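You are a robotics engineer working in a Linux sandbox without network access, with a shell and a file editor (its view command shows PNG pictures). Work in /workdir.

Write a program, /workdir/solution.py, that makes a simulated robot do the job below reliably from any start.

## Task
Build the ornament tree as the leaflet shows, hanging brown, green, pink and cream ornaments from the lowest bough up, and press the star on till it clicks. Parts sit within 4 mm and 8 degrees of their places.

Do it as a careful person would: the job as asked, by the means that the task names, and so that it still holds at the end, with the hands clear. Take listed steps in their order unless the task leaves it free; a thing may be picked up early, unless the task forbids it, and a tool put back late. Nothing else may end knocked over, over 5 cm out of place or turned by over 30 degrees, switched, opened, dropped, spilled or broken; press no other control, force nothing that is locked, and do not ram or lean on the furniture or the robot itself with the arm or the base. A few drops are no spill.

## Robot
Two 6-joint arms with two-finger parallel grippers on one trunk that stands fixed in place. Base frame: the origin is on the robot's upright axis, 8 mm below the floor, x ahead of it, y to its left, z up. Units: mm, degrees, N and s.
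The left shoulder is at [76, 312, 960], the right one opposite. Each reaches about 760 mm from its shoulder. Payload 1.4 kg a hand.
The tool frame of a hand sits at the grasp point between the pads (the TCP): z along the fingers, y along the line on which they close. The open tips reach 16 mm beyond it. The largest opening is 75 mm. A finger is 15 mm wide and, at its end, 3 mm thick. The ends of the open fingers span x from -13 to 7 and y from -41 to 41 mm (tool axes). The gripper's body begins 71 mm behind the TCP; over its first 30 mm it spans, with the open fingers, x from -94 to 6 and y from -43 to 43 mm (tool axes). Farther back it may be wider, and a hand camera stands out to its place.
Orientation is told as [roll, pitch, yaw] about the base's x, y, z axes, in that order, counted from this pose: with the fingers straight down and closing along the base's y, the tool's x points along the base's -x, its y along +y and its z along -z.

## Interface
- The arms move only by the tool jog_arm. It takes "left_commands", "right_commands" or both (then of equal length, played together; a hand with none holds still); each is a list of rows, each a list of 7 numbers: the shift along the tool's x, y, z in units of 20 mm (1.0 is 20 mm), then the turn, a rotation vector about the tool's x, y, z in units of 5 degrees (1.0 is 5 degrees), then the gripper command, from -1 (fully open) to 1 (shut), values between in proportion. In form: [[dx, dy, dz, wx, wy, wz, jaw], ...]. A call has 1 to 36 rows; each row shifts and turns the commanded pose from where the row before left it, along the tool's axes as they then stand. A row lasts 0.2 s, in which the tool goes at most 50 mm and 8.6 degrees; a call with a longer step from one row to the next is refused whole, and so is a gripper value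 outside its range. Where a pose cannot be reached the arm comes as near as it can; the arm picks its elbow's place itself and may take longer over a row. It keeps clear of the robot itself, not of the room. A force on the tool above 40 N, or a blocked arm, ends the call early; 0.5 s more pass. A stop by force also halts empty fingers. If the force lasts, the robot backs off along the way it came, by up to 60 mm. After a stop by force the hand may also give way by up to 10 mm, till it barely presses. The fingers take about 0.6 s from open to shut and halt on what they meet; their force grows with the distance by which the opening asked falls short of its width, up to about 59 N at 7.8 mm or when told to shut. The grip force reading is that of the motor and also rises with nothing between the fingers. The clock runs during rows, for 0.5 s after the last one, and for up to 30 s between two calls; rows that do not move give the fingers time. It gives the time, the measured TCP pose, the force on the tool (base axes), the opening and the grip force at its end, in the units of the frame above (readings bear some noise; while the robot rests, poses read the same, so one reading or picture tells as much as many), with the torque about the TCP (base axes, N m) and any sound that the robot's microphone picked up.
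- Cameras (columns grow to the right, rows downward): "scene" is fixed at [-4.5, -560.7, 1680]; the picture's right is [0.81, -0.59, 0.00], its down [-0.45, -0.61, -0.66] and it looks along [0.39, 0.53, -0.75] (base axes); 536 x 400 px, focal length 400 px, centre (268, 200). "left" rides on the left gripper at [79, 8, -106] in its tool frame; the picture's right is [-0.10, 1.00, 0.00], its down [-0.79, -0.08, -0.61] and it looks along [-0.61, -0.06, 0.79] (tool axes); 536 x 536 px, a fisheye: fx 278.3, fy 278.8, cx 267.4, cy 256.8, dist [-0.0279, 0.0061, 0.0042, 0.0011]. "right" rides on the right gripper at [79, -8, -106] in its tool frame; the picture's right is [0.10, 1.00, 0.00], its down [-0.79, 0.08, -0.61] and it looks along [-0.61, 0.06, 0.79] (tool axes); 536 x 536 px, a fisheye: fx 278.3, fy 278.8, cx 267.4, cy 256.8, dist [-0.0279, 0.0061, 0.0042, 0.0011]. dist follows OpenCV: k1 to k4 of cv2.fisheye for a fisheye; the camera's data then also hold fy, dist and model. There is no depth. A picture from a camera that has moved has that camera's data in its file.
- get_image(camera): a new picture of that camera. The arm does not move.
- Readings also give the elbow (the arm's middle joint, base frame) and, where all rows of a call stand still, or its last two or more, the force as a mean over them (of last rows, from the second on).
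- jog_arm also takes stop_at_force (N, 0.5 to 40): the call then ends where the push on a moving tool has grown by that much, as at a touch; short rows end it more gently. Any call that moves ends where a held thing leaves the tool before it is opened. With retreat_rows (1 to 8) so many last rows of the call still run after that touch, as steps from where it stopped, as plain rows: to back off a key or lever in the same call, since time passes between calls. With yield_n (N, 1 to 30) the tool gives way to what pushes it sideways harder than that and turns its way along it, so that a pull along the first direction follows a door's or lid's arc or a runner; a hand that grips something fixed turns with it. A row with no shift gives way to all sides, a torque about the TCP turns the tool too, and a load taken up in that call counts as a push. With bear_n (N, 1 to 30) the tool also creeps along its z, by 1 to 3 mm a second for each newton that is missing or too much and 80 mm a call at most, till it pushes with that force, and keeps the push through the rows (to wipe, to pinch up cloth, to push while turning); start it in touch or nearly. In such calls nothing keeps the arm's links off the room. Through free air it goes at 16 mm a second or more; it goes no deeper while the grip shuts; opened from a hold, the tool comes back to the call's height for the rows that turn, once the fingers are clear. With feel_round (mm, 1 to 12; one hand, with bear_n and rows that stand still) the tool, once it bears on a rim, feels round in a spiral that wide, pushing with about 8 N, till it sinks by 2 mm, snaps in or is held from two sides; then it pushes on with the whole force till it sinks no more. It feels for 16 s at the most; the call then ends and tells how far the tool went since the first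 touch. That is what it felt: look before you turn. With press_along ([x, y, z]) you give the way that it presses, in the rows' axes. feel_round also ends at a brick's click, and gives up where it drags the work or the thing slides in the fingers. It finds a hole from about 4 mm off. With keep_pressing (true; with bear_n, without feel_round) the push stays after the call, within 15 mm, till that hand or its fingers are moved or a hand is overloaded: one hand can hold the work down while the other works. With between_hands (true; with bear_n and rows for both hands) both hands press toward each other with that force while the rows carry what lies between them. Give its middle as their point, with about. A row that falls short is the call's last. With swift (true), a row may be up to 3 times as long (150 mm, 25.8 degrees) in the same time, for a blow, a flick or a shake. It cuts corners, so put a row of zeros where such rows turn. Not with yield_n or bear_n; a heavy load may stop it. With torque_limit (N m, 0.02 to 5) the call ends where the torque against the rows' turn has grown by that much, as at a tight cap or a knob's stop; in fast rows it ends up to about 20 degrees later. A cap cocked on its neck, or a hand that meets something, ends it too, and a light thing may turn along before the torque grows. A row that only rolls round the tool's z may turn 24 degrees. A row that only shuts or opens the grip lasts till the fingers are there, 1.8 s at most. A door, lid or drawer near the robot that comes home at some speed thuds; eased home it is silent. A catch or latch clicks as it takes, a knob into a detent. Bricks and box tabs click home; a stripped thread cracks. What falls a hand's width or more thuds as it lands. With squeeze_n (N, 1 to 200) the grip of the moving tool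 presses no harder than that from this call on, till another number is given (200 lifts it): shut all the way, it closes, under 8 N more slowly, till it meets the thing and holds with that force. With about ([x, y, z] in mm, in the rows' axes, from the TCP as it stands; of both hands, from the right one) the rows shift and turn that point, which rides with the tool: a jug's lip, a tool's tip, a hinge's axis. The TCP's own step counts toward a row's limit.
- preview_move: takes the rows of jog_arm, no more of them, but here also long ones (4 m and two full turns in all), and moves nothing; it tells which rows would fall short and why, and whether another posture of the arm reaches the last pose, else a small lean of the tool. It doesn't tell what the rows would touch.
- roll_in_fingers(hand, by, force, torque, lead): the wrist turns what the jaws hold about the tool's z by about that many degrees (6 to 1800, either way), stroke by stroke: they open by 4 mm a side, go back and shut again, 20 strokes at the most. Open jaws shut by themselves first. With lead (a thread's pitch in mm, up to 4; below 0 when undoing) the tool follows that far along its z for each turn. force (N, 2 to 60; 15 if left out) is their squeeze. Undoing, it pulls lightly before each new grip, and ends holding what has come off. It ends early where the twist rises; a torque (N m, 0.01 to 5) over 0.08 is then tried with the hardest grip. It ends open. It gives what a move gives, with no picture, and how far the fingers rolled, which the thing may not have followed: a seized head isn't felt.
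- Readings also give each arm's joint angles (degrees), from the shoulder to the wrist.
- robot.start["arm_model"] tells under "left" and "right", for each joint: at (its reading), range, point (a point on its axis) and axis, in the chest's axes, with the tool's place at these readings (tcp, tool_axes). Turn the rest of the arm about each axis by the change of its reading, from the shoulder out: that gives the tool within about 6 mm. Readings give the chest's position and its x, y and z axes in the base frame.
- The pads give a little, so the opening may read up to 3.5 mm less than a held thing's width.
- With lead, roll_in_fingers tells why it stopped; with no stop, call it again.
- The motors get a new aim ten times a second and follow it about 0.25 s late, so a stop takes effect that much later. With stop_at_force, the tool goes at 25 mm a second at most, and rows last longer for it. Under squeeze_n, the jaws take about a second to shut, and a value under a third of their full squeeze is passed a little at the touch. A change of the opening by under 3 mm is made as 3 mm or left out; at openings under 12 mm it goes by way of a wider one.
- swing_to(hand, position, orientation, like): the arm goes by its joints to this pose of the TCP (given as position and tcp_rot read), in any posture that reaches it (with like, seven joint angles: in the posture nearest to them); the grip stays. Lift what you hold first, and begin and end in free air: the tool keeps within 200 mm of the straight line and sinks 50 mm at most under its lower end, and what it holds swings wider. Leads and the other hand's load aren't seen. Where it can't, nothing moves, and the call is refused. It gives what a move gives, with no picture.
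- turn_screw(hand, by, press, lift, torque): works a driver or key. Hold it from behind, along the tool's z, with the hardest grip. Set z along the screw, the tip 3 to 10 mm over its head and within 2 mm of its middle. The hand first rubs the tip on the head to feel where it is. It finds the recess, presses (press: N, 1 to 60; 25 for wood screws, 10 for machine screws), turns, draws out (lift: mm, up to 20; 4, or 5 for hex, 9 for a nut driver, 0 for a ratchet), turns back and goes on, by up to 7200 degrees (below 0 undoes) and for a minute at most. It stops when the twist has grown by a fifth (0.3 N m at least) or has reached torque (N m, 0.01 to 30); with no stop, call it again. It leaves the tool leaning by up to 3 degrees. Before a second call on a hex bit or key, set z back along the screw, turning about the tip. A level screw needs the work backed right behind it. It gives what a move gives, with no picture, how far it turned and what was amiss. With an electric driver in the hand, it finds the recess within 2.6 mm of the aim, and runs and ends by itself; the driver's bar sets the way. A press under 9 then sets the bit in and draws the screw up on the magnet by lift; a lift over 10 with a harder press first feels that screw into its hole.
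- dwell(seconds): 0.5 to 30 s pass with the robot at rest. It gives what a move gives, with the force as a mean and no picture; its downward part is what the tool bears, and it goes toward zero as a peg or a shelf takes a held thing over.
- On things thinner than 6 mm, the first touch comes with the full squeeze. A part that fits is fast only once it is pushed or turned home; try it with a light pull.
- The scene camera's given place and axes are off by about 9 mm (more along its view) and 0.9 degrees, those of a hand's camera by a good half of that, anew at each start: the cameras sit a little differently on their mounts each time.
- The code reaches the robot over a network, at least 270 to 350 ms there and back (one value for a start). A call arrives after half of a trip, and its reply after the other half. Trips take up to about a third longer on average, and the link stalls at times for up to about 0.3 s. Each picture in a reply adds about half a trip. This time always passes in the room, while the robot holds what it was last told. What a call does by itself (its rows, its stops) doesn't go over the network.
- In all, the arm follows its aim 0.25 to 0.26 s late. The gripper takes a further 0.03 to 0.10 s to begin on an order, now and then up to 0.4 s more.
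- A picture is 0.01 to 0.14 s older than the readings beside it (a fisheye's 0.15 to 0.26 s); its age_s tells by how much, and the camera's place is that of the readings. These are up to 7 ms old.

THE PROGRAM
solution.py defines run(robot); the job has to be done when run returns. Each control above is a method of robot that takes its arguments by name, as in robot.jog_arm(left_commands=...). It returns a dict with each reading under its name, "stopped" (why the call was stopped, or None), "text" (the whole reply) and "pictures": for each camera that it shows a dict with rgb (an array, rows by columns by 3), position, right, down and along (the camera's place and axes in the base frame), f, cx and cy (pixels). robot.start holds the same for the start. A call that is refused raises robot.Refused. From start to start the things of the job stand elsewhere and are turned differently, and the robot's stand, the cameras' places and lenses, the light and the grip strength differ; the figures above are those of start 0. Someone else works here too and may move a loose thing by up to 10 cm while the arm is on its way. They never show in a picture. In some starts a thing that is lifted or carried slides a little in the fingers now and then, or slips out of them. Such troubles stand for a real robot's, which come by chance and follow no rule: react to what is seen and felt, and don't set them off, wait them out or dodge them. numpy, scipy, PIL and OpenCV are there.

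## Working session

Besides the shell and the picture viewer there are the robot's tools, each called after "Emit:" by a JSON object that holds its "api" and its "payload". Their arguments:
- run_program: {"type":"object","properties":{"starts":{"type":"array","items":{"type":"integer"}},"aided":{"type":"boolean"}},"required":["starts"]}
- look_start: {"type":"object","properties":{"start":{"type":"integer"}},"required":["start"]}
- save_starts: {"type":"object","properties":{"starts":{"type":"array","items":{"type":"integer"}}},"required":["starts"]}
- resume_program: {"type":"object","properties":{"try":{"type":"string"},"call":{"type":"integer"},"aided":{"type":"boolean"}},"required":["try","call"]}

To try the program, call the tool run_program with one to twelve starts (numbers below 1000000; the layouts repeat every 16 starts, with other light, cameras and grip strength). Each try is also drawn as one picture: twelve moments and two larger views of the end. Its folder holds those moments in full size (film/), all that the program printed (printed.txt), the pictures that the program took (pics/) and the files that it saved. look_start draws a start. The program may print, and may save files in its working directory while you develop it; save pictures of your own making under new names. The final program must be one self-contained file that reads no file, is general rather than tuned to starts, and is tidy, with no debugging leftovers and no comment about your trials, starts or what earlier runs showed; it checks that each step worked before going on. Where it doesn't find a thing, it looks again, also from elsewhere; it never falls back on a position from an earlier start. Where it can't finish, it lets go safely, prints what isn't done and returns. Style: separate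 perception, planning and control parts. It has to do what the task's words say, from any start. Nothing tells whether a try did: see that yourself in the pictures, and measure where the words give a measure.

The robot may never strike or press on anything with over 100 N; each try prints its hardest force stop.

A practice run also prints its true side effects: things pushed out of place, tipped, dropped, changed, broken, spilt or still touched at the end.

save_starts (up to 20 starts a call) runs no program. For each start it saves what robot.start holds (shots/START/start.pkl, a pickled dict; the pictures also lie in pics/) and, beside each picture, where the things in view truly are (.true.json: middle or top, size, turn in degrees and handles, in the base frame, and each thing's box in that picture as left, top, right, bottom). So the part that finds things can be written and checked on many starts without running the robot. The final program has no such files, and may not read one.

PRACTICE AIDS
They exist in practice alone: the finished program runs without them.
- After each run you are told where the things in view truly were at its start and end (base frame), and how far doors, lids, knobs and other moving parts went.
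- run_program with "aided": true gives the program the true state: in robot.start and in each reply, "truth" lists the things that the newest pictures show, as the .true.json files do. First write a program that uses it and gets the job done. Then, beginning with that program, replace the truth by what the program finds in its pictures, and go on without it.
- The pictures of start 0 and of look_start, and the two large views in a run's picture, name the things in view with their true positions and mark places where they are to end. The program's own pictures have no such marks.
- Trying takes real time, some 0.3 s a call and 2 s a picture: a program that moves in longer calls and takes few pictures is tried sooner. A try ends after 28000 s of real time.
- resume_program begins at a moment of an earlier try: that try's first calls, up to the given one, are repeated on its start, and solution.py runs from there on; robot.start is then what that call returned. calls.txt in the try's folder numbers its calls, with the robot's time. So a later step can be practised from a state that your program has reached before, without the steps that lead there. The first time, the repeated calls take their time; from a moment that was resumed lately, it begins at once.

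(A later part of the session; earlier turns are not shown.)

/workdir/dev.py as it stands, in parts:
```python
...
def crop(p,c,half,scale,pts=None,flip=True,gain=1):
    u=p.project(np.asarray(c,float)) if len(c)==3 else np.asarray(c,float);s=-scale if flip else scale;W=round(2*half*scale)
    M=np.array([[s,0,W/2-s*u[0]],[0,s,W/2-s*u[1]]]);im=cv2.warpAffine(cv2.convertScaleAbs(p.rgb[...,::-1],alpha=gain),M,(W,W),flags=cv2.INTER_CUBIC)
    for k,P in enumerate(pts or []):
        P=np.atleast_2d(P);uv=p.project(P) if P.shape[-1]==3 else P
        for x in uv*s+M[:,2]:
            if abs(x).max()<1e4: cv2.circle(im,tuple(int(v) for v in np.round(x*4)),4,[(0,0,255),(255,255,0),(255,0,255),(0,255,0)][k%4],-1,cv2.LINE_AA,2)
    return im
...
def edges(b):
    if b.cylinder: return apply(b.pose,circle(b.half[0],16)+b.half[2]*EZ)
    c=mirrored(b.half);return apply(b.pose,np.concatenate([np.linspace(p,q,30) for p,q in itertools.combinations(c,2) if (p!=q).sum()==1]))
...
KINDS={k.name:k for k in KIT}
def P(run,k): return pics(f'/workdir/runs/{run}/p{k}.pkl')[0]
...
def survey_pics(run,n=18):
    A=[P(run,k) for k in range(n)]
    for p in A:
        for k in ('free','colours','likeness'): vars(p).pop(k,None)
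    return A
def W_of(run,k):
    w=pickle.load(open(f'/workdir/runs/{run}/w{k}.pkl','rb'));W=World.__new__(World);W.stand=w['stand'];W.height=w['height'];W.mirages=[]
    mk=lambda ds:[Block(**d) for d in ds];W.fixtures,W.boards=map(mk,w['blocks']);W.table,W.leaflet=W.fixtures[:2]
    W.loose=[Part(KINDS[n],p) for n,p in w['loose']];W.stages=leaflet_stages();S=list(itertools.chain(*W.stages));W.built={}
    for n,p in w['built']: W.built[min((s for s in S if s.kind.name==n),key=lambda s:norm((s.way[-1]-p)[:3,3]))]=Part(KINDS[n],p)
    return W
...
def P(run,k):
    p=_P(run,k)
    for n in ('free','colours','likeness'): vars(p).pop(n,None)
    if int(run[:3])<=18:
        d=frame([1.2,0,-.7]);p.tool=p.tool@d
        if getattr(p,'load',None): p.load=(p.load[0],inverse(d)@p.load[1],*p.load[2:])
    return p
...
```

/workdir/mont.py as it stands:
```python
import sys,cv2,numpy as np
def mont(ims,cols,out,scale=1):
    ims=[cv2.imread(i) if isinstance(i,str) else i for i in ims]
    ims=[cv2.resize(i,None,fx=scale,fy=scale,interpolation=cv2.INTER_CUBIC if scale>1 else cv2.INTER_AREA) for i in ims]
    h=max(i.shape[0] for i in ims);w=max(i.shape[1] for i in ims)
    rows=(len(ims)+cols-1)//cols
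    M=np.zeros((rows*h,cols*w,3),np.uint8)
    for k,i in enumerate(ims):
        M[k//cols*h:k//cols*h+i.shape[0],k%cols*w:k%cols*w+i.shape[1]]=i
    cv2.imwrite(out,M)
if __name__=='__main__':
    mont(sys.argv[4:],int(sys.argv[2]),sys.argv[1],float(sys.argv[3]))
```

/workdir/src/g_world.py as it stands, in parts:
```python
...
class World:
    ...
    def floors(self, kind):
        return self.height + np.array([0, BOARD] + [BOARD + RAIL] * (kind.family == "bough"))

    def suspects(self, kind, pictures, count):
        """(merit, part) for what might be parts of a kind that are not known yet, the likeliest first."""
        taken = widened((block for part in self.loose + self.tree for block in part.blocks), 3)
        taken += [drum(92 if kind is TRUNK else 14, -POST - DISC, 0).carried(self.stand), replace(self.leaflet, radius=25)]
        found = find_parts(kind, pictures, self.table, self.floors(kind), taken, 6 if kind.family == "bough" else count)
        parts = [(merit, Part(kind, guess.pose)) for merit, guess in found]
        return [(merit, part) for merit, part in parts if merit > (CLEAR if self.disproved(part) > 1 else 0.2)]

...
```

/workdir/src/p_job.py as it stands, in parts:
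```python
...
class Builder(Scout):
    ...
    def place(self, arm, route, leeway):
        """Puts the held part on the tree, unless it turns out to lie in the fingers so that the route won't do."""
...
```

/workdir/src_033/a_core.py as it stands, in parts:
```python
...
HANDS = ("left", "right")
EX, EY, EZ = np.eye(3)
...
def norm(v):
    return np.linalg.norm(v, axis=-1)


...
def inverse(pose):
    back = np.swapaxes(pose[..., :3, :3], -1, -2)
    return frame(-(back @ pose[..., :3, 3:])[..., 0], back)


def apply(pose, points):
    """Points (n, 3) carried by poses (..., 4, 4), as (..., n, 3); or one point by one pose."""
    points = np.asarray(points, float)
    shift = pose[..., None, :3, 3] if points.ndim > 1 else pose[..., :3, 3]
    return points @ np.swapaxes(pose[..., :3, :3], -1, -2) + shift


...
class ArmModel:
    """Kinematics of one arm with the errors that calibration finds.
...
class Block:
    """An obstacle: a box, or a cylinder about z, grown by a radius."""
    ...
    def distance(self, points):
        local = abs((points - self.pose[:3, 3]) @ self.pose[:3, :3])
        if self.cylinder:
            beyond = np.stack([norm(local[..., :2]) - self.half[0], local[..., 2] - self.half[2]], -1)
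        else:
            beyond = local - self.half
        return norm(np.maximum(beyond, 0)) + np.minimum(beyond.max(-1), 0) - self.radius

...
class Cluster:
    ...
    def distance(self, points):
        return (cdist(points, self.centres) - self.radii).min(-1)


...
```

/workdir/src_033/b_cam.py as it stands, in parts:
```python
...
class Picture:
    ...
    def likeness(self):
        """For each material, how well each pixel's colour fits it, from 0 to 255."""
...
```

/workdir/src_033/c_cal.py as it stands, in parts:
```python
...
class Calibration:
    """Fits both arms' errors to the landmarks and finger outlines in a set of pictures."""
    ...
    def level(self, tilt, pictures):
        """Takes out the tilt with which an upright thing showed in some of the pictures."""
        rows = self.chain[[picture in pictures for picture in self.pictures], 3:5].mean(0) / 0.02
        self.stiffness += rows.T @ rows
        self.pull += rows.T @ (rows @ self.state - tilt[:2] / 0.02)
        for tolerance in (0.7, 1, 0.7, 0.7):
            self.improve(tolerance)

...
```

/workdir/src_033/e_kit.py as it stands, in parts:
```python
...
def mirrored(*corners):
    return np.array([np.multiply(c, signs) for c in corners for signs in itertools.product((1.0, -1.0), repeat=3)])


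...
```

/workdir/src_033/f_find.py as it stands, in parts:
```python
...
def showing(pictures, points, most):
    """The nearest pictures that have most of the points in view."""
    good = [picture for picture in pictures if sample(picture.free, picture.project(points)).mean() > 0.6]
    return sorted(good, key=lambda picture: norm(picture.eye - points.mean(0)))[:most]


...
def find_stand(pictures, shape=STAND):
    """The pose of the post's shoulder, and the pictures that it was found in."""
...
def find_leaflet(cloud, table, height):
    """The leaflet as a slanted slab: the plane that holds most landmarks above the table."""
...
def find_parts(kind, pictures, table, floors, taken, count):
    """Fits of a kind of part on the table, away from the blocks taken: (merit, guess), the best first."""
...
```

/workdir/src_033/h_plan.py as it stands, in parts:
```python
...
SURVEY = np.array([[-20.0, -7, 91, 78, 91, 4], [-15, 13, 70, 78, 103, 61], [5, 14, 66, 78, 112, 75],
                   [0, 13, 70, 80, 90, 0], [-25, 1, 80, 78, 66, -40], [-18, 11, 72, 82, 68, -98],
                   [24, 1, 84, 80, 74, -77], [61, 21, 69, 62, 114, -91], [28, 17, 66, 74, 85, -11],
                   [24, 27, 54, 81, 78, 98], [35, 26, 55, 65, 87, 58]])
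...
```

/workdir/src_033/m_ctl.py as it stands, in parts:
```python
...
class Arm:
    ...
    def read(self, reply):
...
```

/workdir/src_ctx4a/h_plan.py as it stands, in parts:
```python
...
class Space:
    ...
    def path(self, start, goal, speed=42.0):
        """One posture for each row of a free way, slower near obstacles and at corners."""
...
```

```bash
cd /workdir; grep -n -v -E "^ +[0-9]+ [lr] n" runs/034_start7/log.txt | sed -n 1,12p | cut -c1-200; grep -n -v -E "^ +[0-9]+ [lr] n" runs/034_start7/log.txt | awk '/===== cream/{f=1} f' | head -40 | cut -c1-200; cat src/f_find.py
```

```text
15:   trip 3 0 top 1165.0 
17:   trip 3 0 top 1084.0 
19:   trip 3 0 top 1100.0 
31:   trip 3 0 top 1133.0 
33:   trip 3 0 top 1098.0 
38:   rivals [0.88 0.87 0.78] [  2.9   1.9   7.4   0.1   0.5 -13.3]
39:LINKS 472
40:   rivals [0.88 0.87 0.65] [  2.5   2.1  10.    0.    0.  -13.3]
43:shot 0 examine 0.81 wood0.78 hole0.86
44:   rivals [0.81 0.82 0.8  0.81 0.81 0.81] [-5.4  2.1  9.   1.9  1.   5. ]
48:shot 1 examine 0.26 cream0.22 wood0.34 wire0.27
49:   rivals [0.17 0.16 0.17 0.26 0.28 0.22 0.19 0.2 ] [  24.4   -3.8   20.4 -150.8  -11.    75.2]
270:===== cream drop 632.6 171 03:44:27
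353:Trying again: found no cream drop.
354:===== cream drop 934.1 312 03:50:08
439:shot 26 examine 0.17 cream0.15 wood0.27 wire0.13
440:   rivals [0.17 0.13 0.17 0.18 0.17 0.18 0.18 0.18] [  1.2  -2.7  -0.3  -2.7 -11.  -24.3]
441:Trying again: found no cream drop.
442:===== cream drop 1398.8 463 03:56:03
526:Trying again: found no cream drop.
527:===== cream drop 1707.7 607 04:01:24
611:Trying again: found no cream drop.
612:===== cream drop 2087.3 753 04:07:05
668:shot 27 examine 0.27 cream0.24 wood0.28 wire0.30
669:   rivals [0.21 0.2  0.17 0.18 0.27 0.26 0.17 0.27] [  4.   -0.8 -25.  -25.8 -29.3  20.9]
697:Trying again: found no cream drop.
698:===== cream drop 2479.0 904 04:13:06
779:Trying again: found no cream drop.
780:===== cream drop 2853.2 1052 04:18:59
# =============================================================================
# Perception: finding the stand, the furniture and the parts
# =============================================================================

CELL = 3.0


def plane_grid(centre, half, height):
    steps = [np.arange(-h, h + 1, CELL) + c for c, h in zip(centre, np.broadcast_to(half, 2))]
    return np.stack(np.meshgrid(*steps, [height], indexing="ij"), -1)[:, :, 0]


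def votes(pictures, material, points):
    """How well the pictures agree that these points show the material; near pictures count more."""
    total, weights = 0.0, 1e-9
    for picture in pictures:
        pixels = picture.project(points)
        weight = sample(picture.free, pixels) * (300 / np.maximum(norm(points - picture.eye), 200)) ** 3
        total, weights = total + weight * sample(picture.likeness[material], pixels) / 255, weights + weight
    return total / (weights + 0.1)


def showing(pictures, points, most):
    """The nearest pictures that have most of the points in view."""
    good = [picture for picture in pictures if sample(picture.free, picture.project(points)).mean() > 0.6]
    return sorted(good, key=lambda picture: norm(picture.eye - points.mean(0)))[:most]


def peaks(score, count, apart):
    tops = np.argwhere((score == ndimage.maximum_filter(score, round(2 * apart / CELL))) & (score > 0.04))
    return [tuple(top) for top in sorted(tops, key=lambda top: -score[tuple(top)])[:count]]


def find_stand(pictures, shape=STAND):
    """The pose of the post's shoulder, and the pictures that it was found in."""
    grid = plane_grid((450, 100), (350, 550), 750)
    disc = ndimage.gaussian_filter(votes(pictures, "walnut", grid), 35 / CELL)
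    post = sum(votes(pictures, "wood", grid + height * EZ) for height in (90, 130, 170, 210)) / 4
    for top in peaks(np.sqrt(disc * ndimage.gaussian_filter(post, 1)), 3, 40):
        start = frame(grid[top] + POST * EZ)
        views = showing(pictures, apply(start, np.linspace(0, -POST, 8)[:, None] * EZ), 10)
        guesses = [Guess(shape, raised(start, z) @ turn(EZ, yaw), (10, 10, 20, 2, 2, 20))
                   for z, yaw in zip(itertools.cycle((0, -8, 8)), range(0, 180, 10 if shape.wires else 60))]
        best = best_fit(guesses, views, 14)
        if best.support > 0.4:
            return best.pose, views
    raise Setback("the stand is not to be seen")


def find_table(pictures, height):
    grid = plane_grid((600, 150), (600, 950), height)
    green = ndimage.gaussian_filter(votes(pictures, "table", grid), 1)
    labels, _ = ndimage.label(ndimage.binary_opening(green > 0.35, iterations=2))
    large = np.bincount(labels.ravel())[labels] * (labels > 0) > 1000
    centre, size, yaw = cv2.minAreaRect(np.float32(grid[large][:, :2]))
    if size[0] > size[1]:
        size, yaw = size[::-1], yaw + 90
    return Block(frame([*centre, height - 150]) @ turn(EZ, wrap(yaw, 180)), np.array([*size, 300]) / 2)


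def find_boards(pictures, table, height):
    """The two boards on the table, the left one first."""
    grid = plane_grid((600, 150), (600, 950), height)
    wood = votes(pictures, "board", grid + BOARD * EZ) * (table.distance(grid) < 1)
    boards = []
    for _ in range(2):
        options = []
        for yaw in np.arange(-44.0, 45, 2):
            turning = cv2.getRotationMatrix2D(np.divide(wood.shape[::-1], 2), -yaw, 1)
            turned = cv2.warpAffine(wood, turning, wood.shape[::-1])
            score = cv2.blur(turned, (91, 95)) - 0.8 * cv2.blur(turned, (101, 105))
            _, best, _, cell = cv2.minMaxLoc(score)
            options.append((best, yaw, grid[0, 0, :2] + CELL * (cv2.invertAffineTransform(turning) @ [*cell, 1])[::-1]))
        _, yaw, centre = max(options, key=lambda option: option[0])
        start = frame([*centre, height + BOARD / 2]) @ turn(EZ, yaw)
        guess = Guess(Shape([Solid("board", mirrored(BOARD_HALF))]), start, (10, 10, 2, 0.3, 0.3, 4))
        fit([guess], showing(pictures, apply(start, circle(140, 8)), 6), 16)
        boards.append(Block(upright(guess.pose), BOARD_HALF))
        wood *= boards[-1].distance(grid) > 20
    return sorted(boards, key=lambda board: -board.pose[1, 3])


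def find_leaflet(cloud, table, height):
    """The leaflet as a slanted slab: the plane that holds most landmarks above the table."""
    points = cloud[(cloud[:, 2] > height + 25) & (table.distance(cloud - 350 * EZ) < 50)]
    if len(points) < 20:
        raise Setback("the leaflet is not to be seen")
    a, b, c = np.random.default_rng(0).choice(points, (3, 300))
    normals = unit(np.cross(b - a, c - a))
    on_plane = (abs(normals @ points.T - dot(normals, a)[:, None]) < 5) & (norm(normals) > 0.5)[:, None]
    points = points[on_plane[on_plane.sum(1).argmax()]]
    pose = frame(points.mean(0), axes_along(np.linalg.svd(points - points.mean(0))[2][2], EZ))
    low, high = np.percentile(apply(inverse(pose), points)[:, 1], [1, 99])
    foot, margin = (height - pose[2, 3]) / pose[2, 0], max(LEAFLET[0] - (high - low) - 15, 30)
    return box((foot, low - margin, -6), (foot + LEAFLET[1], high + margin, 6)).carried(pose)


class ColourMatch:
    """Tells how well the pictures' colours bear out poses of a part."""

    def __init__(self, kind, pictures):
        self.kind, self.pictures = kind, pictures

    def votes(self, material, points):
        return votes(self.pictures, material, points)

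    def __call__(self, poses):
        inside, outside = self.kind.probes
        beside, main, *others = (self.votes(material, apply(poses, points)).mean(-1)
                                 for material, points in ((self.kind.material, outside), *inside.items()))
        return np.maximum(main - 0.7 * beside, 0) * (1 + sum(others))

    def distinct(self, poses, count):
        match, chosen = self(poses), []
        for _ in range(count):
            chosen.append(poses[match.argmax()])
            match[np.einsum("aij,bij->ab", poses[:, :3, :3], (chosen[-1] @ self.kind.alike)[:, :3, :3]).max(1) > 2.8] -= 9
        return np.array(chosen)

    def breed(self, poses, mutation, count):
        """A few distinct poses that match well, bred from the given ones."""
        random, poses = np.random.default_rng(0), self.distinct(poses, 6)
        for step in (4, 3, 2, 1.5, 1):
            brood = nudged(poses[:, None], random.normal(0, step, (6, 40, 6)) * mutation * (np.arange(40) > 0)[:, None])
            poses = brood[np.arange(6), self(brood).argmax(1)]
        return self.distinct(poses, count)


class RingMatch(ColourMatch):
    """Goes by an ornament's ring alone."""

    def __call__(self, poses):
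        return self.votes("wire", apply(poses, self.kind.probes[0]["wire"])).mean(-1)


class ColourSpace(ColourMatch):
    """Keeps the votes for the space round a place on the table at hand."""

    def __init__(self, kind, pictures, place, floors):
        super().__init__(kind, pictures)
        size = norm(kind.corners).max()
        heights = np.arange(min(floors) - 6, max(floors) + min(2 * size, 82), CELL)
        grid = plane_grid(place[:2], size + 15, 0)[:, :, None] + heights[:, None] * EZ
        self.place, self.floors, self.origin = place, floors, grid[0, 0, 0]
        self.grids = {material: votes(pictures, material, grid) for material in kind.probes[0]}

    def votes(self, material, points):
        return ndimage.map_coordinates(self.grids[material], np.moveaxis((points - self.origin) / CELL, -1, 0), order=1)

    def resting(self, rests, count=700):
        """Likely poses of the part if it rests in the given way."""
        random = np.random.default_rng(0)
        places = np.column_stack([random.normal(self.place[:2], 6, (count, 2)), random.choice(self.floors, count)])
        poses = frame(places) @ turn(EZ, random.uniform(0, 360, count)) @ random.choice(raised(rests, -self.kind.lowest(rests)), count)
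        return self.breed(poses, [1, 1, 0.5, 0.7, 0.7, 2], 2)


def settle(kind, pictures, place, floors):
    """The best fit of a part that rests near a place, with its merit."""
    best, views = (0.0, None), showing(pictures, place + mirrored((15, 15, 10)), 6)
    if not views:
        return best
    space = ColourSpace(kind, views, place, floors)
    poses = np.concatenate([space.resting(rests) for rests in kind.rests])
    match = space(poses)
    for k in np.argsort(-match)[:np.count_nonzero(match > max(0.55 * match.max(), 0.08))]:
        guess = Guess(kind.shape, poses[k], (5, 5, 4, 8, 8, 12))
        fit([guess], views[:4], 5)
        merit = guess.merit * min(space(guess.pose) / 0.4, 1) ** 0.5
        best = max(best, (merit, guess), key=lambda option: option[0])
        if not 0.12 < best[0] < 0.85:
            break
    return best


def find_parts(kind, pictures, table, floors, taken, count):
    """Fits of a kind of part on the table, away from the blocks taken: (merit, guess), the best first."""
    scores, thickness = [], -kind.lowest(kind.rests).max()
    for floor in floors:
        grid = plane_grid((430, 100), (330, 720), floor + thickness)
        wanted = np.all([table.distance(grid - 100 * EZ) < 10] + [block.distance(grid) > 0 for block in taken], 0)
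        level = votes(pictures, kind.material, grid) ** 2 * wanted
        scores.append(ndimage.gaussian_filter(level, 9 / CELL) - ndimage.gaussian_filter(level, 26 / CELL))
    score = np.max(scores, 0)
    places = []
    for top in peaks(score, 20 if kind.family == "bough" else count, 22):
        labels, _ = ndimage.label(score > 0.4 * score[top])
        patch = grid[(labels == labels[top]) & (norm(grid - grid[top]) < (200 if kind.family == "bough" else 30))]
        if all(norm(patch.mean(0) - place) > 20 for place in places):
            places.append(patch.mean(0))
    found = [settle(kind, pictures, place, floors) for place in places[:count]]
    return sorted((option for option in found if option[1]), key=lambda option: -option[0])
```

```bash
cd /workdir && cat src/b_cam.py; grep SURVEY runs/034_start7/log.txt; cat > /tmp/a.py <<'EOF'
exec(open('dev.py').read())
run='034_start7';A=[P(run,k) for k in range(18)];c=np.array([586,-91,805.])
V=showing(A,c+mirrored((15,15,10)),4);ims=[]
for p in V:
    a=crop(p,c,75,2.2);q=copy.copy(p);q.rgb=np.dstack([p.likeness['cream']]*3);ims.append(np.vstack([a,crop(q,c,75,2.2)]));print(p.n,p.hand,norm(p.eye-c))
cv2.imwrite('v/a.png',np.hstack(ims))
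EOF
timeout 300 python3 /tmp/a.py
```

```text
# =============================================================================
# Perception: pictures and calibration
# =============================================================================

# Tool frame, y counted from the inner face: the edge that a hand's own camera sees of a fingertip,
# and sections through a finger, each as its spans in x, y and z.
FINGERTIP = np.array([[-43.9, 1.76, -28.2], [-15.6, -0.1, 2.8], [-4.6, 0.15, 15.6],
                      [4.4, 0.2, 14.9], [7.7, 1.5, 12.8], [7.8, 6.5, -15.1]])
FINGER = np.array([list(itertools.product(*spans)) for spans in (
    ((-4.2, 5.8), (0.3, 2.4), [16.1]), ((-7, 7), (0.1, 3.1), [13.6]), ((-19, 6.6), (0.2, 4.3), [0]),
    ((-33, 7), (1.3, 8.5), [-15]), ((-45, 7), (2.2, 14.5), [-28]), ((-64, 8), (2, 23), [-54]), ((-71, 11), (2, 23), [-69]))])
# Spread and usual values of the logarithms of brightness, red over green, and green over blue.
MATERIALS = {
    "table": ((0.24, 0.02, 0.025), (0.0, -0.085, 0.115)),
    "board": ((0.22, 0.02, 0.022), (0.05, 0.11, 0.17)),
    "wood": ((0.3, 0.03, 0.033), (0.25, 0.14, 0.265), (-0.2, 0.18, 0.3), (0.7, 0.08, 0.22)),
    "walnut": ((0.27, 0.03, 0.027), (-0.25, 0.2, 0.135), (-0.15, 0.27, 0.19), (-0.7, 0.22, 0.15), (-0.4, 0.16, 0.1)),
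    "fir": ((0.35, 0.04, 0.04), (-0.5, -0.21, 0.2)),
    "gold": ((0.25, 0.035, 0.06), (0.3, 0.15, 0.5), (-0.15, 0.15, 0.45), (0.55, 0.07, 0.38), (0.75, 0.0, 0.27)),
    "brown": ((0.27, 0.04, 0.035), (-1.08, 0.115, 0.08)),
    "green": ((0.28, 0.03, 0.035), (-0.8, -0.07, 0.135)),
    "pink": ((0.38, 0.06, 0.035), (-0.7, 0.4, 0.02)),
    "cream": ((0.35, 0.022, 0.025), (-0.45, 0.06, 0.105)),
    "hole": ((0.4, 0.15, 0.15), (-1.4, 0.05, 0.15)),
    "grey": ((0.25, 0.025, 0.03), (-0.2, 0, 0), (-0.7, 0, 0), (-1.1, 0, 0)),
}
# How far serrated and pleated outlines stray from their smooth models.
ROUGHNESS = {"fir": 0.8, "brown": 0.5, "green": 0.5, "pink": 0.5, "cream": 0.5}
YELLOW = np.float32([0.4, 0.6, -1])


def hand_pieces(hand, opening):
    """Material and corners of a gripper's convex pieces; only the fingers' ends are true enough to be fitted."""
    side, half = (1 if hand == "left" else -1), opening / 2
    spans = [((-6, 9), (side * (half + 21), side * (half - 36)), (-66.5, -75.5)),
             ((-91, 3), (-45, 45), (-73.5, -92.5)), ((-71, -17), (-29, 29), (-89.5, -190))]
    fingers = [(material, (FINGER[first:last + 1].reshape(-1, 3) + half * EY) * [1, sign, 1])
               for sign in (1, -1) for material, first, last in (("grey", 0, 2), ("grey", 2, 3), ("grey", 3, 4), ("", 4, 6))]
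    return fingers + [("", np.array(list(itertools.product(*span)))) for span in spans]


def tones(rgb):
    red, green, blue = np.moveaxis(np.log(rgb + 1e-3), -1, 0)
    return np.stack([(red + green + blue) / 3, red - green, green - blue], -1)


def along_line(corners, spacing):
    """Evenly spread points on a polyline, and its direction at each."""
    steps = np.diff(corners, axis=0)
    ends = np.cumsum(norm(steps))
    count = max(2, round(ends[-1] / spacing))
    run = (np.arange(count) + 0.5) * ends[-1] / count
    leg = np.searchsorted(ends, run)
    return corners[leg + 1] - (ends[leg] - run)[:, None] * unit(steps[leg]), unit(steps[leg])


def sample(image, pixels):
    """Interpolated values of an image at pixels (..., 2); zero outside it."""
    flat = np.asarray(pixels, np.float32).reshape(-1, 2)
    padded = np.pad(flat, ((0, 1024 - len(flat) % 1024), (0, 0))).reshape(-1, 1024, 2)
    values = cv2.remap(image, padded, None, cv2.INTER_LINEAR).reshape((-1,) + image.shape[2:])
    return values[:len(flat)].reshape(np.shape(pixels)[:-1] + image.shape[2:])


def stated_camera(data):
    u, _, v = np.linalg.svd(np.column_stack([data["right"], data["down"], data["along"]]))
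    return frame(data["position"], u @ v)


class Picture:
    """A hand camera's picture, placed by the calibrated model of its arm."""

    def __init__(self, hand, data, mount, opening, model):
        self.hand, self.mount, self.opening = hand, mount, opening
        self.rgb = np.ascontiguousarray(data["rgb"], np.uint8)
        self.stated_lens = np.array([data["f"], data["fy"], data["cx"], data["cy"]])
        self.distortion = np.r_[np.asarray(data["dist"])[::-1], 1]
        self.readings = ArmModel(hand).solve(stated_camera(data) @ inverse(mount))
        self.place(model)

    def place(self, model):
        self.tool = model.tool(model.joints(self.readings))
        self.pose = self.tool @ nudged(self.mount, model.error["mount"])
        self.lens = self.stated_lens + model.error["lens"][[0, 0, 1, 2]]
        vars(self).pop("free", None)

    def move_to(self, pose):
        self.tool, self.pose = pose @ inverse(self.pose) @ self.tool, pose

    def twin(self):
        """A copy that shares the image data and may be moved by itself."""
        twin = copy.copy(self)
        twin.free, twin.colours, twin.likeness = self.free, self.colours, self.likeness
        return twin

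    @property
    def eye(self):
        return self.pose[:3, 3]

    def project(self, points):
        local = (points - self.eye) @ self.pose[:3, :3]
        off_axis = norm(local[..., :2]) + 1e-9
        theta = np.arctan2(off_axis, local[..., 2])
        scale = theta * np.polyval(self.distortion, theta ** 2) / off_axis
        return local[..., :2] * scale[..., None] * self.lens[:2] + self.lens[2:]

    def rays(self, pixels):
        flat = (np.asarray(pixels, float) - self.lens[2:]) / self.lens[:2]
        theta = radius = norm(flat)[..., None] + 1e-9
        for _ in range(6):
            theta = radius / np.polyval(self.distortion, theta ** 2)
        return np.concatenate([flat / radius * np.sin(theta), np.cos(theta)], -1) @ self.pose[:3, :3].T

    @cached_property
    def free(self):
        """Mask of the pixels that show the room rather than the hand or the lens's rim."""
        mask = np.zeros(self.rgb.shape[:2], np.uint8)
        cv2.circle(mask, np.int32(self.lens[2:]), 288, 1, -1)
        for _, corners in hand_pieces(self.hand, self.opening):
            edges = [np.linspace(a, b, 5) for a, b in itertools.combinations(corners, 2)]
            pixels = self.project(apply(self.tool, np.concatenate(edges)))
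            cv2.fillConvexPoly(mask, cv2.convexHull(np.int32(np.round(pixels))), 0)
        return mask

    @cached_property
    def colours(self):
        """The picture with the grey wrist made neutral and the table's green at one brightness."""
        wrist = self.rgb[400:520, 220:300].mean((0, 1)) + 8
        neutral = np.float32((self.rgb + 8.0) * wrist.mean() / wrist)
        tone = tones(cv2.blur(neutral, (7, 7)))
        table = (self.free > 0) & (norm(tone[..., 1:] - [-0.09, 0.12]) < 0.025)
        level = np.exp(np.percentile(tone[table, 0], 60)) if table.sum() > 1500 else 1.5 * wrist.mean()
        return cv2.GaussianBlur(np.float32(neutral / level), (0, 0), 0.7)

    @cached_property
    def likeness(self):
        """For each material, how well each pixel's colour fits it, from 0 to 255."""
        tone = tones(self.colours)
        misfits = {name: np.min([(tone - np.float32(mean)) ** 2 @ np.float32(spread) ** -2 for mean in means], 0)
                   for name, (spread, *means) in MATERIALS.items()}
        least = np.min([misfit for name, misfit in misfits.items() if name not in ("hole", "grey")], 0)
        maps = {name: np.uint8(255 * np.exp(-np.maximum(misfit - least, 0) / 4 - (misfit / 14) ** 2))
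                for name, misfit in misfits.items()}
        ridge = cv2.morphologyEx(self.colours @ YELLOW, cv2.MORPH_TOPHAT, np.ones((7, 7), np.uint8))
        maps["wire"] = np.uint8(255 * cv2.GaussianBlur(cv2.dilate(np.clip(ridge / 0.12 - 0.5, 0, 1), None), (0, 0), 1))
        return maps


SURVEY 93 [522.52 143.07 985.02] {'cream drop': 2}
17 right 444.10633308224067
9 left 446.5427569141155
10 left 447.5764834548204
7 left 459.5682725118036
```

View /workdir/v/a.png

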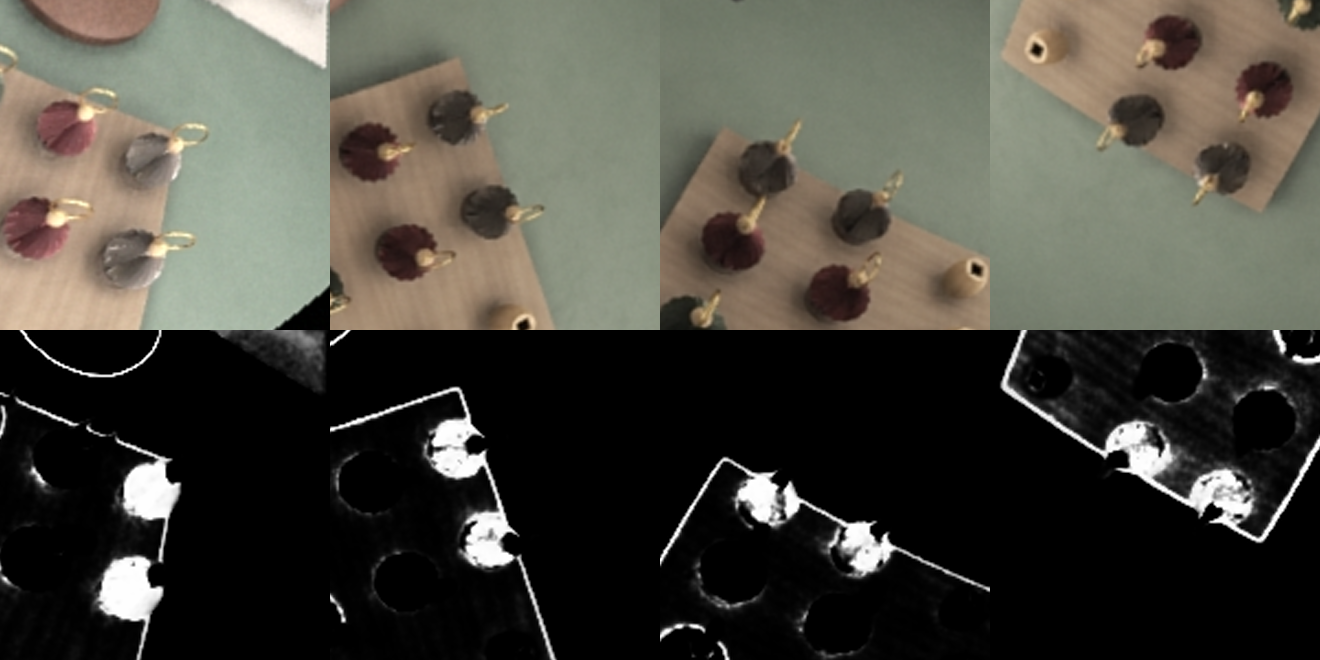

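```bash
cd /workdir && cat > /tmp/a.py <<'EOF'
exec(open('dev.py').read())
run='034_start7';A=[P(run,k) for k in range(18)];c=np.array([586,-91,805.])
W=W_of(run,1);print(W.height,W.stand[:3,3]);print(W.table.pose,W.table.half);print(W.leaflet.pose,W.leaflet.half)
for p in W.loose: print(p.kind.name,p.place.round())
k=KINDS['cream drop']
for m,g in find_parts(k,A,W.table,W.floors(k),[],6): print(round(m,2),g.pose[:3,3].round(),g.seen,W.leaflet.distance(g.pose[:3,3]))
print([(m,p.place) for m,p in W.suspects(k,A,6)])
V=showing(A,W.leaflet.pose[:3,3]+mirrored((15,15,10)),2)
cv2.imwrite('v/a.png',np.hstack([crop(p,[268,268],268,1.2,[edges(W.leaflet)]) for p in (A[17],A[9])]))
EOF
timeout 300 python3 /tmp/a.py
```

```text
744.0241693795833 [522.48 139.61 988.4 ]
[[  1.     0.     0.   670.5 ]
 [  0.     1.     0.   185.5 ]
 [  0.     0.     1.   594.02]
 [  0.     0.     0.     1.  ]] [400.5 601.5 150. ]
[[  0.49   0.26  -0.83 723.94]
 [ -0.13   0.97   0.22 158.47]
 [  0.86  -0.     0.51 886.32]
 [  0.     0.     0.     1.  ]] [165.   440.62   6.  ]
star [506. 357. 762.]
bead [ 495. -218.  782.]
bead [ 430. -214.  782.]
longest bough [549. 512. 776.]
long bough [485. 506. 777.]
short bough [423. 501. 777.]
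shortest bough [355. 550. 777.]
pink drop [515. -44. 783.]
pink drop [ 509. -124.  784.]
green ball [440. -39. 783.]
green ball [ 434. -119.  785.]
brown ball [348.  61. 767.]
brown ball [ 339. -160.  786.]
bead [ 560. -221.  783.]
0.49 [590. -55. 769.] {'cream': np.float64(0.415498783645241), 'wood': np.float64(0.4771186311611581), 'wire': np.float64(0.5632241081612835)} -1.1079452119979223
0.38 [ 589. -139.  767.] {'cream': np.float64(0.5032744867792421), 'wood': np.float64(0.5656273158217251), 'wire': np.float64(0.08650876257340055)} 7.917382599902302
0.18 [753. 524. 759.] {'cream': np.float64(0.5407922688823364), 'wood': np.float64(0.0), 'wire': np.float64(0.0)} 1.7889823350609033
0.17 [713. 339. 786.] {'cream': np.float64(0.35171413579123284), 'wood': np.float64(0.20703385165323826), 'wire': np.float64(0.08900070666780545)} -4.874783706256073
0.04 [533. 480. 757.] {'cream': np.float64(0.1659562594375702), 'wood': np.float64(0.0), 'wire': np.float64(0.0)} 179.14047479822767
0.02 [405. 458. 756.] {'cream': np.float64(0.04969828909790641), 'wood': np.float64(0.0), 'wire': np.float64(0.02399354926809164)} 296.30099050542134
[]
```

View /workdir/v/a.png

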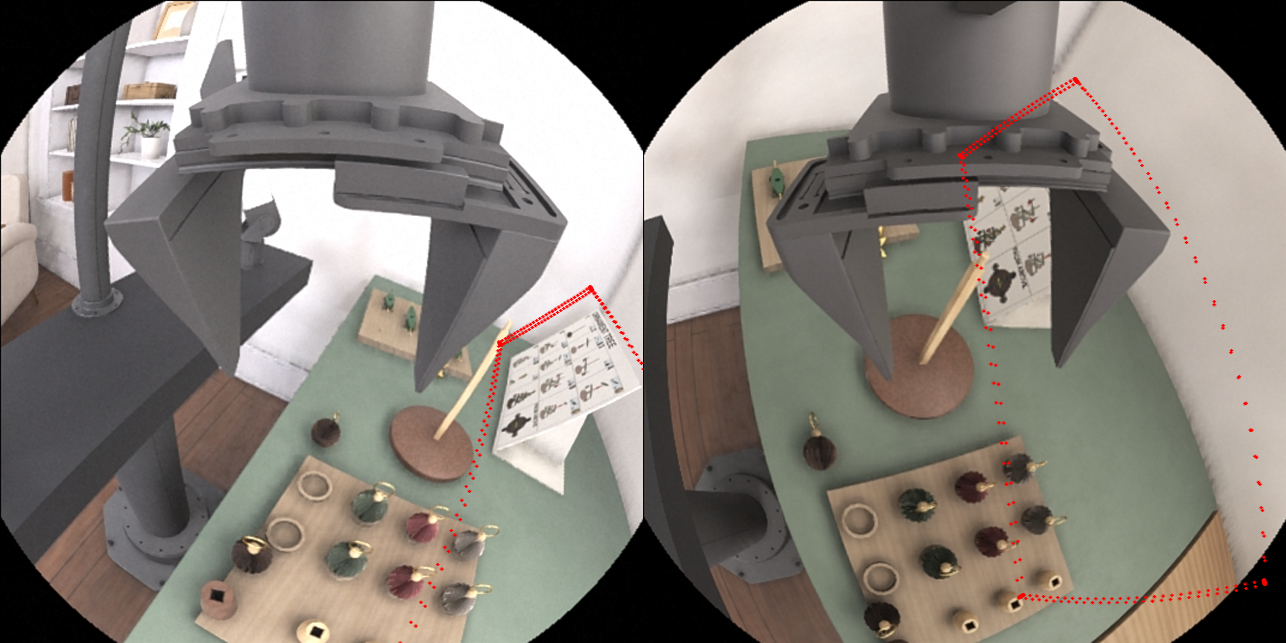

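```bash
cd /workdir; ls cal | head -50 | paste -s; cat > t70.py <<'EOF'
# recompute landmark clouds of tries
exec(open('dev.py').read())
for run in sys.argv[1:]:
    if os.path.exists(f'cal/c{run}.pkl'): continue
    A=survey_pics(run);M={h:ArmModel(h) for h in HANDS}
    for p in A: p.place(M[p.hand])
    C=Calibration(A,M);st,v=find_stand(A);C.level(np.degrees(np.cross(EZ,st[:3,2])),v);W=W_of(run,1)
    pickle.dump((C.cloud,W.table.__dict__,W.height),open(f'cal/c{run}.pkl','wb'))
EOF
timeout 280 python3 t70.py 034_start7 034_start12 & timeout 280 python3 t70.py 034_start5 034_start9; wait
python3 - <<'EOF'
import pickle,glob,numpy as np
o=[]
for f in sorted(glob.glob('/workdir/runs/0[23]*/w1.pkl')):
    try: w=pickle.load(open(f,'rb'));o.append((round(2*w['blocks'][0][1]['half'][1]),f.split('/')[3]))
    except Exception as e: pass
o.sort();print(len(o),o[:4],o[len(o)//2],o[-14:])
EOF
```

```text
0.pkl	1.pkl	10.pkl	11.pkl	12.pkl	13.pkl	14.pkl	15.pkl	2.pkl	3.pkl	4.pkl	5.pkl	6.pkl	7.pkl	8.pkl	9.pkl	f0.pkl	f1.pkl	f10.pkl	f11.pkl	f12.pkl	f13.pkl	f14.pkl	f15.pkl	f2.pkl	f3.pkl	f4.pkl	f5.pkl	f6.pkl	f7.pkl	f8.pkl	f9.pkl	w0.pkl	w1.pkl	w10.pkl	w11.pkl	w12.pkl	w13.pkl	w14.pkl	w15.pkl	w2.pkl	w3.pkl	w4.pkl	w5.pkl	w6.pkl	w7.pkl	w8.pkl	w9.pkl
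37 [(446, '028_start57'), (446, '030_start67'), (446, '032_start73'), (447, '028_start51')] (455, '030_start82') [(460, '028_start92'), (460, '030_start78'), (463, '028_start62'), (464, '034_start0'), (465, '032_start64'), (465, '034_start12'), (467, '032_start74'), (468, '028_start58'), (471, '030_start53'), (476, '028_start48'), (477, '032_start69'), (478, '030_start63'), (509, '028_start52'), (881, '034_start7')]Traceback (most recent call last):
  File "/workdir/t70.py", line 7, in <module>
    C=Calibration(A,M);st,v=find_stand(A);C.level(np.degrees(np.cross(EZ,st[:3,2])),v);W=W_of(run,1)
  File "/workdir/src/c_cal.py", line 128, in __init__
    raise Setback("the pictures do not agree with one another")
Setback: the pictures do not agree with one another
```

```bash
cd /workdir; ls cal/c0*; sed -n 60,166p src/c_cal.py; grep -E "^(LINKS|SURVEY|Trying)" runs/034_start{5,9,12}/log.txt | cut -c1-120
```

```text
cal/c034_start12.pkl
cal/c034_start5.pkl
cal/c034_start7.pkl
    for changed in np.vstack([errors, errors + 0.01 * np.eye(len(errors))]):
        model = ArmModel(picture.hand, changed)
        pose = model.tool(model.joints(picture.readings)) @ nudged(picture.mount, model.error["mount"])
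        states.append((pose, np.r_[model.error["lens"], model.error["mount"]]))
    poses, rest = map(np.array, zip(*states))
    return np.column_stack([twist_between(poses[0], poses[1:]), rest[1:] - rest[0]]).T / 0.01


def pixel_slopes(picture, points):
    """Pixels of points, and their slopes by the point's place and by the camera's pose and lens."""
    pixels = picture.project(points)
    by_place = np.stack([picture.project(points + 0.01 * axis) - pixels for axis in np.eye(3)], -1) / 0.01
    by_turn = by_place @ skew(np.radians(points - picture.eye))
    by_lens = np.stack([(pixels - picture.lens[2:]) / picture.lens[:2], 0 * pixels + [1, 0], 0 * pixels + [0, 1]], -1)
    return pixels, by_place, np.concatenate([-by_place, by_turn, by_lens], -1)


def finger_misses(pictures, reach):
    """How far the open fingertips' edges are drawn off the seen ones, and the slopes by mount and lens."""
    grey = cv2.GaussianBlur(np.float32(np.mean([picture.rgb.mean(2) for picture in pictures], 0)), (0, 0), 0.7)
    picture, offsets = pictures[0], np.arange(-reach, reach, 0.1)
    rows, misses = [], []
    for sign in (1, -1):
        edge = apply(picture.tool, (FINGERTIP + picture.opening / 2 * EY) * [1, sign, 1])
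        points, tangents = along_line(edge, 3)
        pixels, _, slopes = pixel_slopes(picture, points)
        outward = unit(picture.project(points + 0.1 * tangents) - pixels)[:, ::-1] * [sign, -sign]
        inside, outside = (sample(grey, pixels[:, None] + outward[:, None] * (offsets[:, None] + d)) for d in (-0.7, 0.7))
        miss = -offsets[(outside - inside).argmax(1)]
        weight = 1.2 / np.sqrt(1 + (6 * miss / reach) ** 2)
        slopes = (outward[:, None] @ slopes)[:, 0] * weight[:, None]
        axes = picture.tool[:3, :3]
        rows.append(np.column_stack([slopes[:, :3] @ axes, slopes[:, 3:6] @ axes, slopes[:, 6:]]))
        misses.append(miss * weight)
    return np.concatenate(rows), np.concatenate(misses)


def block_rows(values, columns, width):
    shape = (values.shape[0] * values.shape[1], width * values.shape[2])
    return sparse.bsr_matrix((values, columns, np.arange(len(values) + 1)), shape).tocsr()


class Calibration:
    """Fits both arms' errors to the landmarks and finger outlines in a set of pictures."""

    SIZE = len(ArmModel.USUAL)

    def __init__(self, pictures, models):
        self.pictures, self.models = pictures, models
        self.places, self.view, self.point, self.seen = landmarks(pictures)
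        if len(self.places) < 30:
            raise Setback("too few landmarks to calibrate by")
        count, size = len(pictures), self.SIZE
        # Besides its arm's errors, each picture has a small shift and turn and some play in the first joint.
        spread = np.r_[ArmModel.SPREAD, ArmModel.SPREAD, np.tile([0.4] * 3 + [0.04] * 3 + [0.11], count)]
        self.state = np.r_[models["left"].errors, models["right"].errors, np.zeros(7 * count)]
        self.stiffness = np.diag(spread ** -2.0)
        self.pull = self.stiffness @ np.r_[ArmModel.USUAL, ArmModel.USUAL, np.zeros(7 * count)]
        self.chain = np.zeros((count, 9, len(spread)))
        for k, picture in enumerate(pictures):
            slopes, first = model_slopes(picture, models[picture.hand].errors), HANDS.index(picture.hand) * size
            self.chain[k, :, first:first + size] = slopes[:9]
            self.chain[k, :6, 2 * size + 7 * k:2 * size + 7 * k + 7] = np.column_stack([np.eye(6), slopes[:6, 0]])
        for tolerance in (12, 8, 6, 4, 3, 2, 1.5, 1, 1, 0.7, 0.7):
            self.improve(tolerance)
        hands = np.array([picture.hand for picture in pictures])[self.view]
        shared = np.intersect1d(*(self.point[(hands == hand) & (self.miss < 1)] for hand in HANDS))
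        if np.median(self.miss) > 1 or len(shared) < 20:
            raise Setback("the pictures do not agree with one another")

    def level(self, tilt, pictures):
        """Takes out the tilt with which an upright thing showed in some of the pictures."""
        rows = self.chain[[picture in pictures for picture in self.pictures], 3:5].mean(0) / 0.02
        self.stiffness += rows.T @ rows
        self.pull += rows.T @ (rows @ self.state - tilt[:2] / 0.02)
        for tolerance in (0.7, 1, 0.7, 0.7):
            self.improve(tolerance)

    def improve(self, tolerance):
        parts = [pixel_slopes(picture, self.places[self.point[self.view == k]]) for k, picture in enumerate(self.pictures)]
        pixels, by_place, by_camera = map(np.concatenate, zip(*parts))
        self.miss = norm(pixels - self.seen)
        weight = (2 / np.sqrt(1 + (self.miss / tolerance) ** 2))[:, None, None]
        by_place, residual, count = by_place * weight, ((pixels - self.seen) * weight[:, 0]).ravel(), len(self.places)
        cameras = block_rows(by_camera * weight, self.view, len(self.pictures))
        points = block_rows(by_place, self.point, count)
        spread = np.linalg.inv(sum_by(self.point, np.swapaxes(by_place, 1, 2) @ by_place) + 1e-4 * np.eye(3))
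        freedom, coupling = block_rows(spread, np.arange(count), count), cameras.T @ points
        flat = self.chain.reshape(-1, len(self.state))
        normal = flat.T @ ((cameras.T @ cameras - coupling @ freedom @ coupling.T) @ flat) + self.stiffness
        slope = flat.T @ (cameras.T @ residual - coupling @ (freedom @ (points.T @ residual)))
        for k, hand in enumerate(HANDS, 1):
            rows, misses = finger_misses([p for p in self.pictures if p.hand == hand], 3 + 2 * tolerance)
            own = slice(k * self.SIZE - 9, k * self.SIZE)
            normal[own, own] += rows.T @ rows
            slope[own] += rows.T @ misses
        step = -np.linalg.solve(normal, slope + self.stiffness @ self.state - self.pull)
        self.places = self.places - (freedom @ (points.T @ residual + coupling.T @ (flat @ step))).reshape(-1, 3)
        self.state += step
        self.cloud = self.places[(sum_by(self.point, 1.0 * (self.miss < 1)) >= 3) & (np.trace(spread, 0, 1, 2) < 50)]
        for k, hand in enumerate(HANDS):
            self.models[hand].set_errors(self.state[k * self.SIZE:(k + 1) * self.SIZE])
        for picture, chain in zip(self.pictures, self.chain):
            picture.place(self.models[picture.hand])
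            picture.move_to(nudged(picture.pose, chain[:6, 2 * self.SIZE:] @ self.state[2 * self.SIZE:]))


runs/034_start5/log.txt:LINKS 337
runs/034_start5/log.txt:SURVEY 76 [403.54 199.4  980.71] {}
runs/034_start5/log.txt:Trying inject the pink drop is no longer where it was
runs/034_start9/log.txt:LINKS 400
runs/034_start9/log.txt:SURVEY 79 [458.3   32.48 982.61] {}
runs/034_start12/log.txt:LINKS 255
runs/034_start12/log.txt:SURVEY 79 [568.68 126.48 970.61] {}
```

```bash
cd /workdir && python3 - <<'EOF'
exec(open('dev.py').read());print(len(SURVEY))
EOF
rm cal/c0*; sed -i 's/survey_pics(run)/survey_pics(run,2*len(SURVEY))/' t70.py
timeout 400 python3 t70.py 034_start7 028_start52 030_start63 028_start57 & timeout 400 python3 t70.py 034_start9 032_start69 028_start48 030_start67; wait
cat > /tmp/a.py <<'EOF'
exec(open('dev.py').read())
for f in sorted(glob.glob('cal/c0*.pkl')):
    cloud,t,height=pickle.load(open(f,'rb'));table=Block(**t)
    L=find_leaflet(cloud,table,height)
    points = cloud[(cloud[:, 2] > height + 25) & (table.distance(cloud - 350 * EZ) < 50)]
    q=apply(inverse(L.pose),points);on=abs(q[:,2])<5;y=np.sort(q[on,1]);g=np.diff(y);k=np.argsort(-g)[:4]
    hi=on&(points[:,2]>height+110)
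    print(f,round(2*L.half[1]),len(y),[(int(i),round(g[i])) for i in k],'span',round(np.ptp(y)),'high',hi.sum(),round(np.ptp(q[hi,1])))
EOF
timeout 100 python3 /tmp/a.py
```

```text
11
cal/c028_start48.pkl 476 234 [(20, 20), (0, 17), (16, 13), (11, 13)] span 382 high 109 382
cal/c028_start52.pkl 509 365 [(354, 17), (360, 16), (361, 13), (357, 12)] span 356 high 211 342
cal/c028_start57.pkl 446 359 [(172, 13), (68, 10), (357, 10), (9, 8)] span 409 high 198 409
cal/c030_start63.pkl 478 396 [(2, 11), (1, 10), (37, 10), (35, 8)] span 392 high 251 376
cal/c030_start67.pkl 446 278 [(7, 17), (53, 16), (47, 11), (120, 10)] span 398 high 146 397
cal/c032_start69.pkl 477 302 [(96, 13), (1, 12), (16, 11), (184, 9)] span 385 high 170 385
cal/c034_start7.pkl 881 362 [(2, 293), (1, 136), (325, 13), (0, 10)] span 839 high 203 399
cal/c034_start9.pkl 449 462 [(358, 10), (437, 8), (107, 8), (459, 7)] span 404 high 271 398
```

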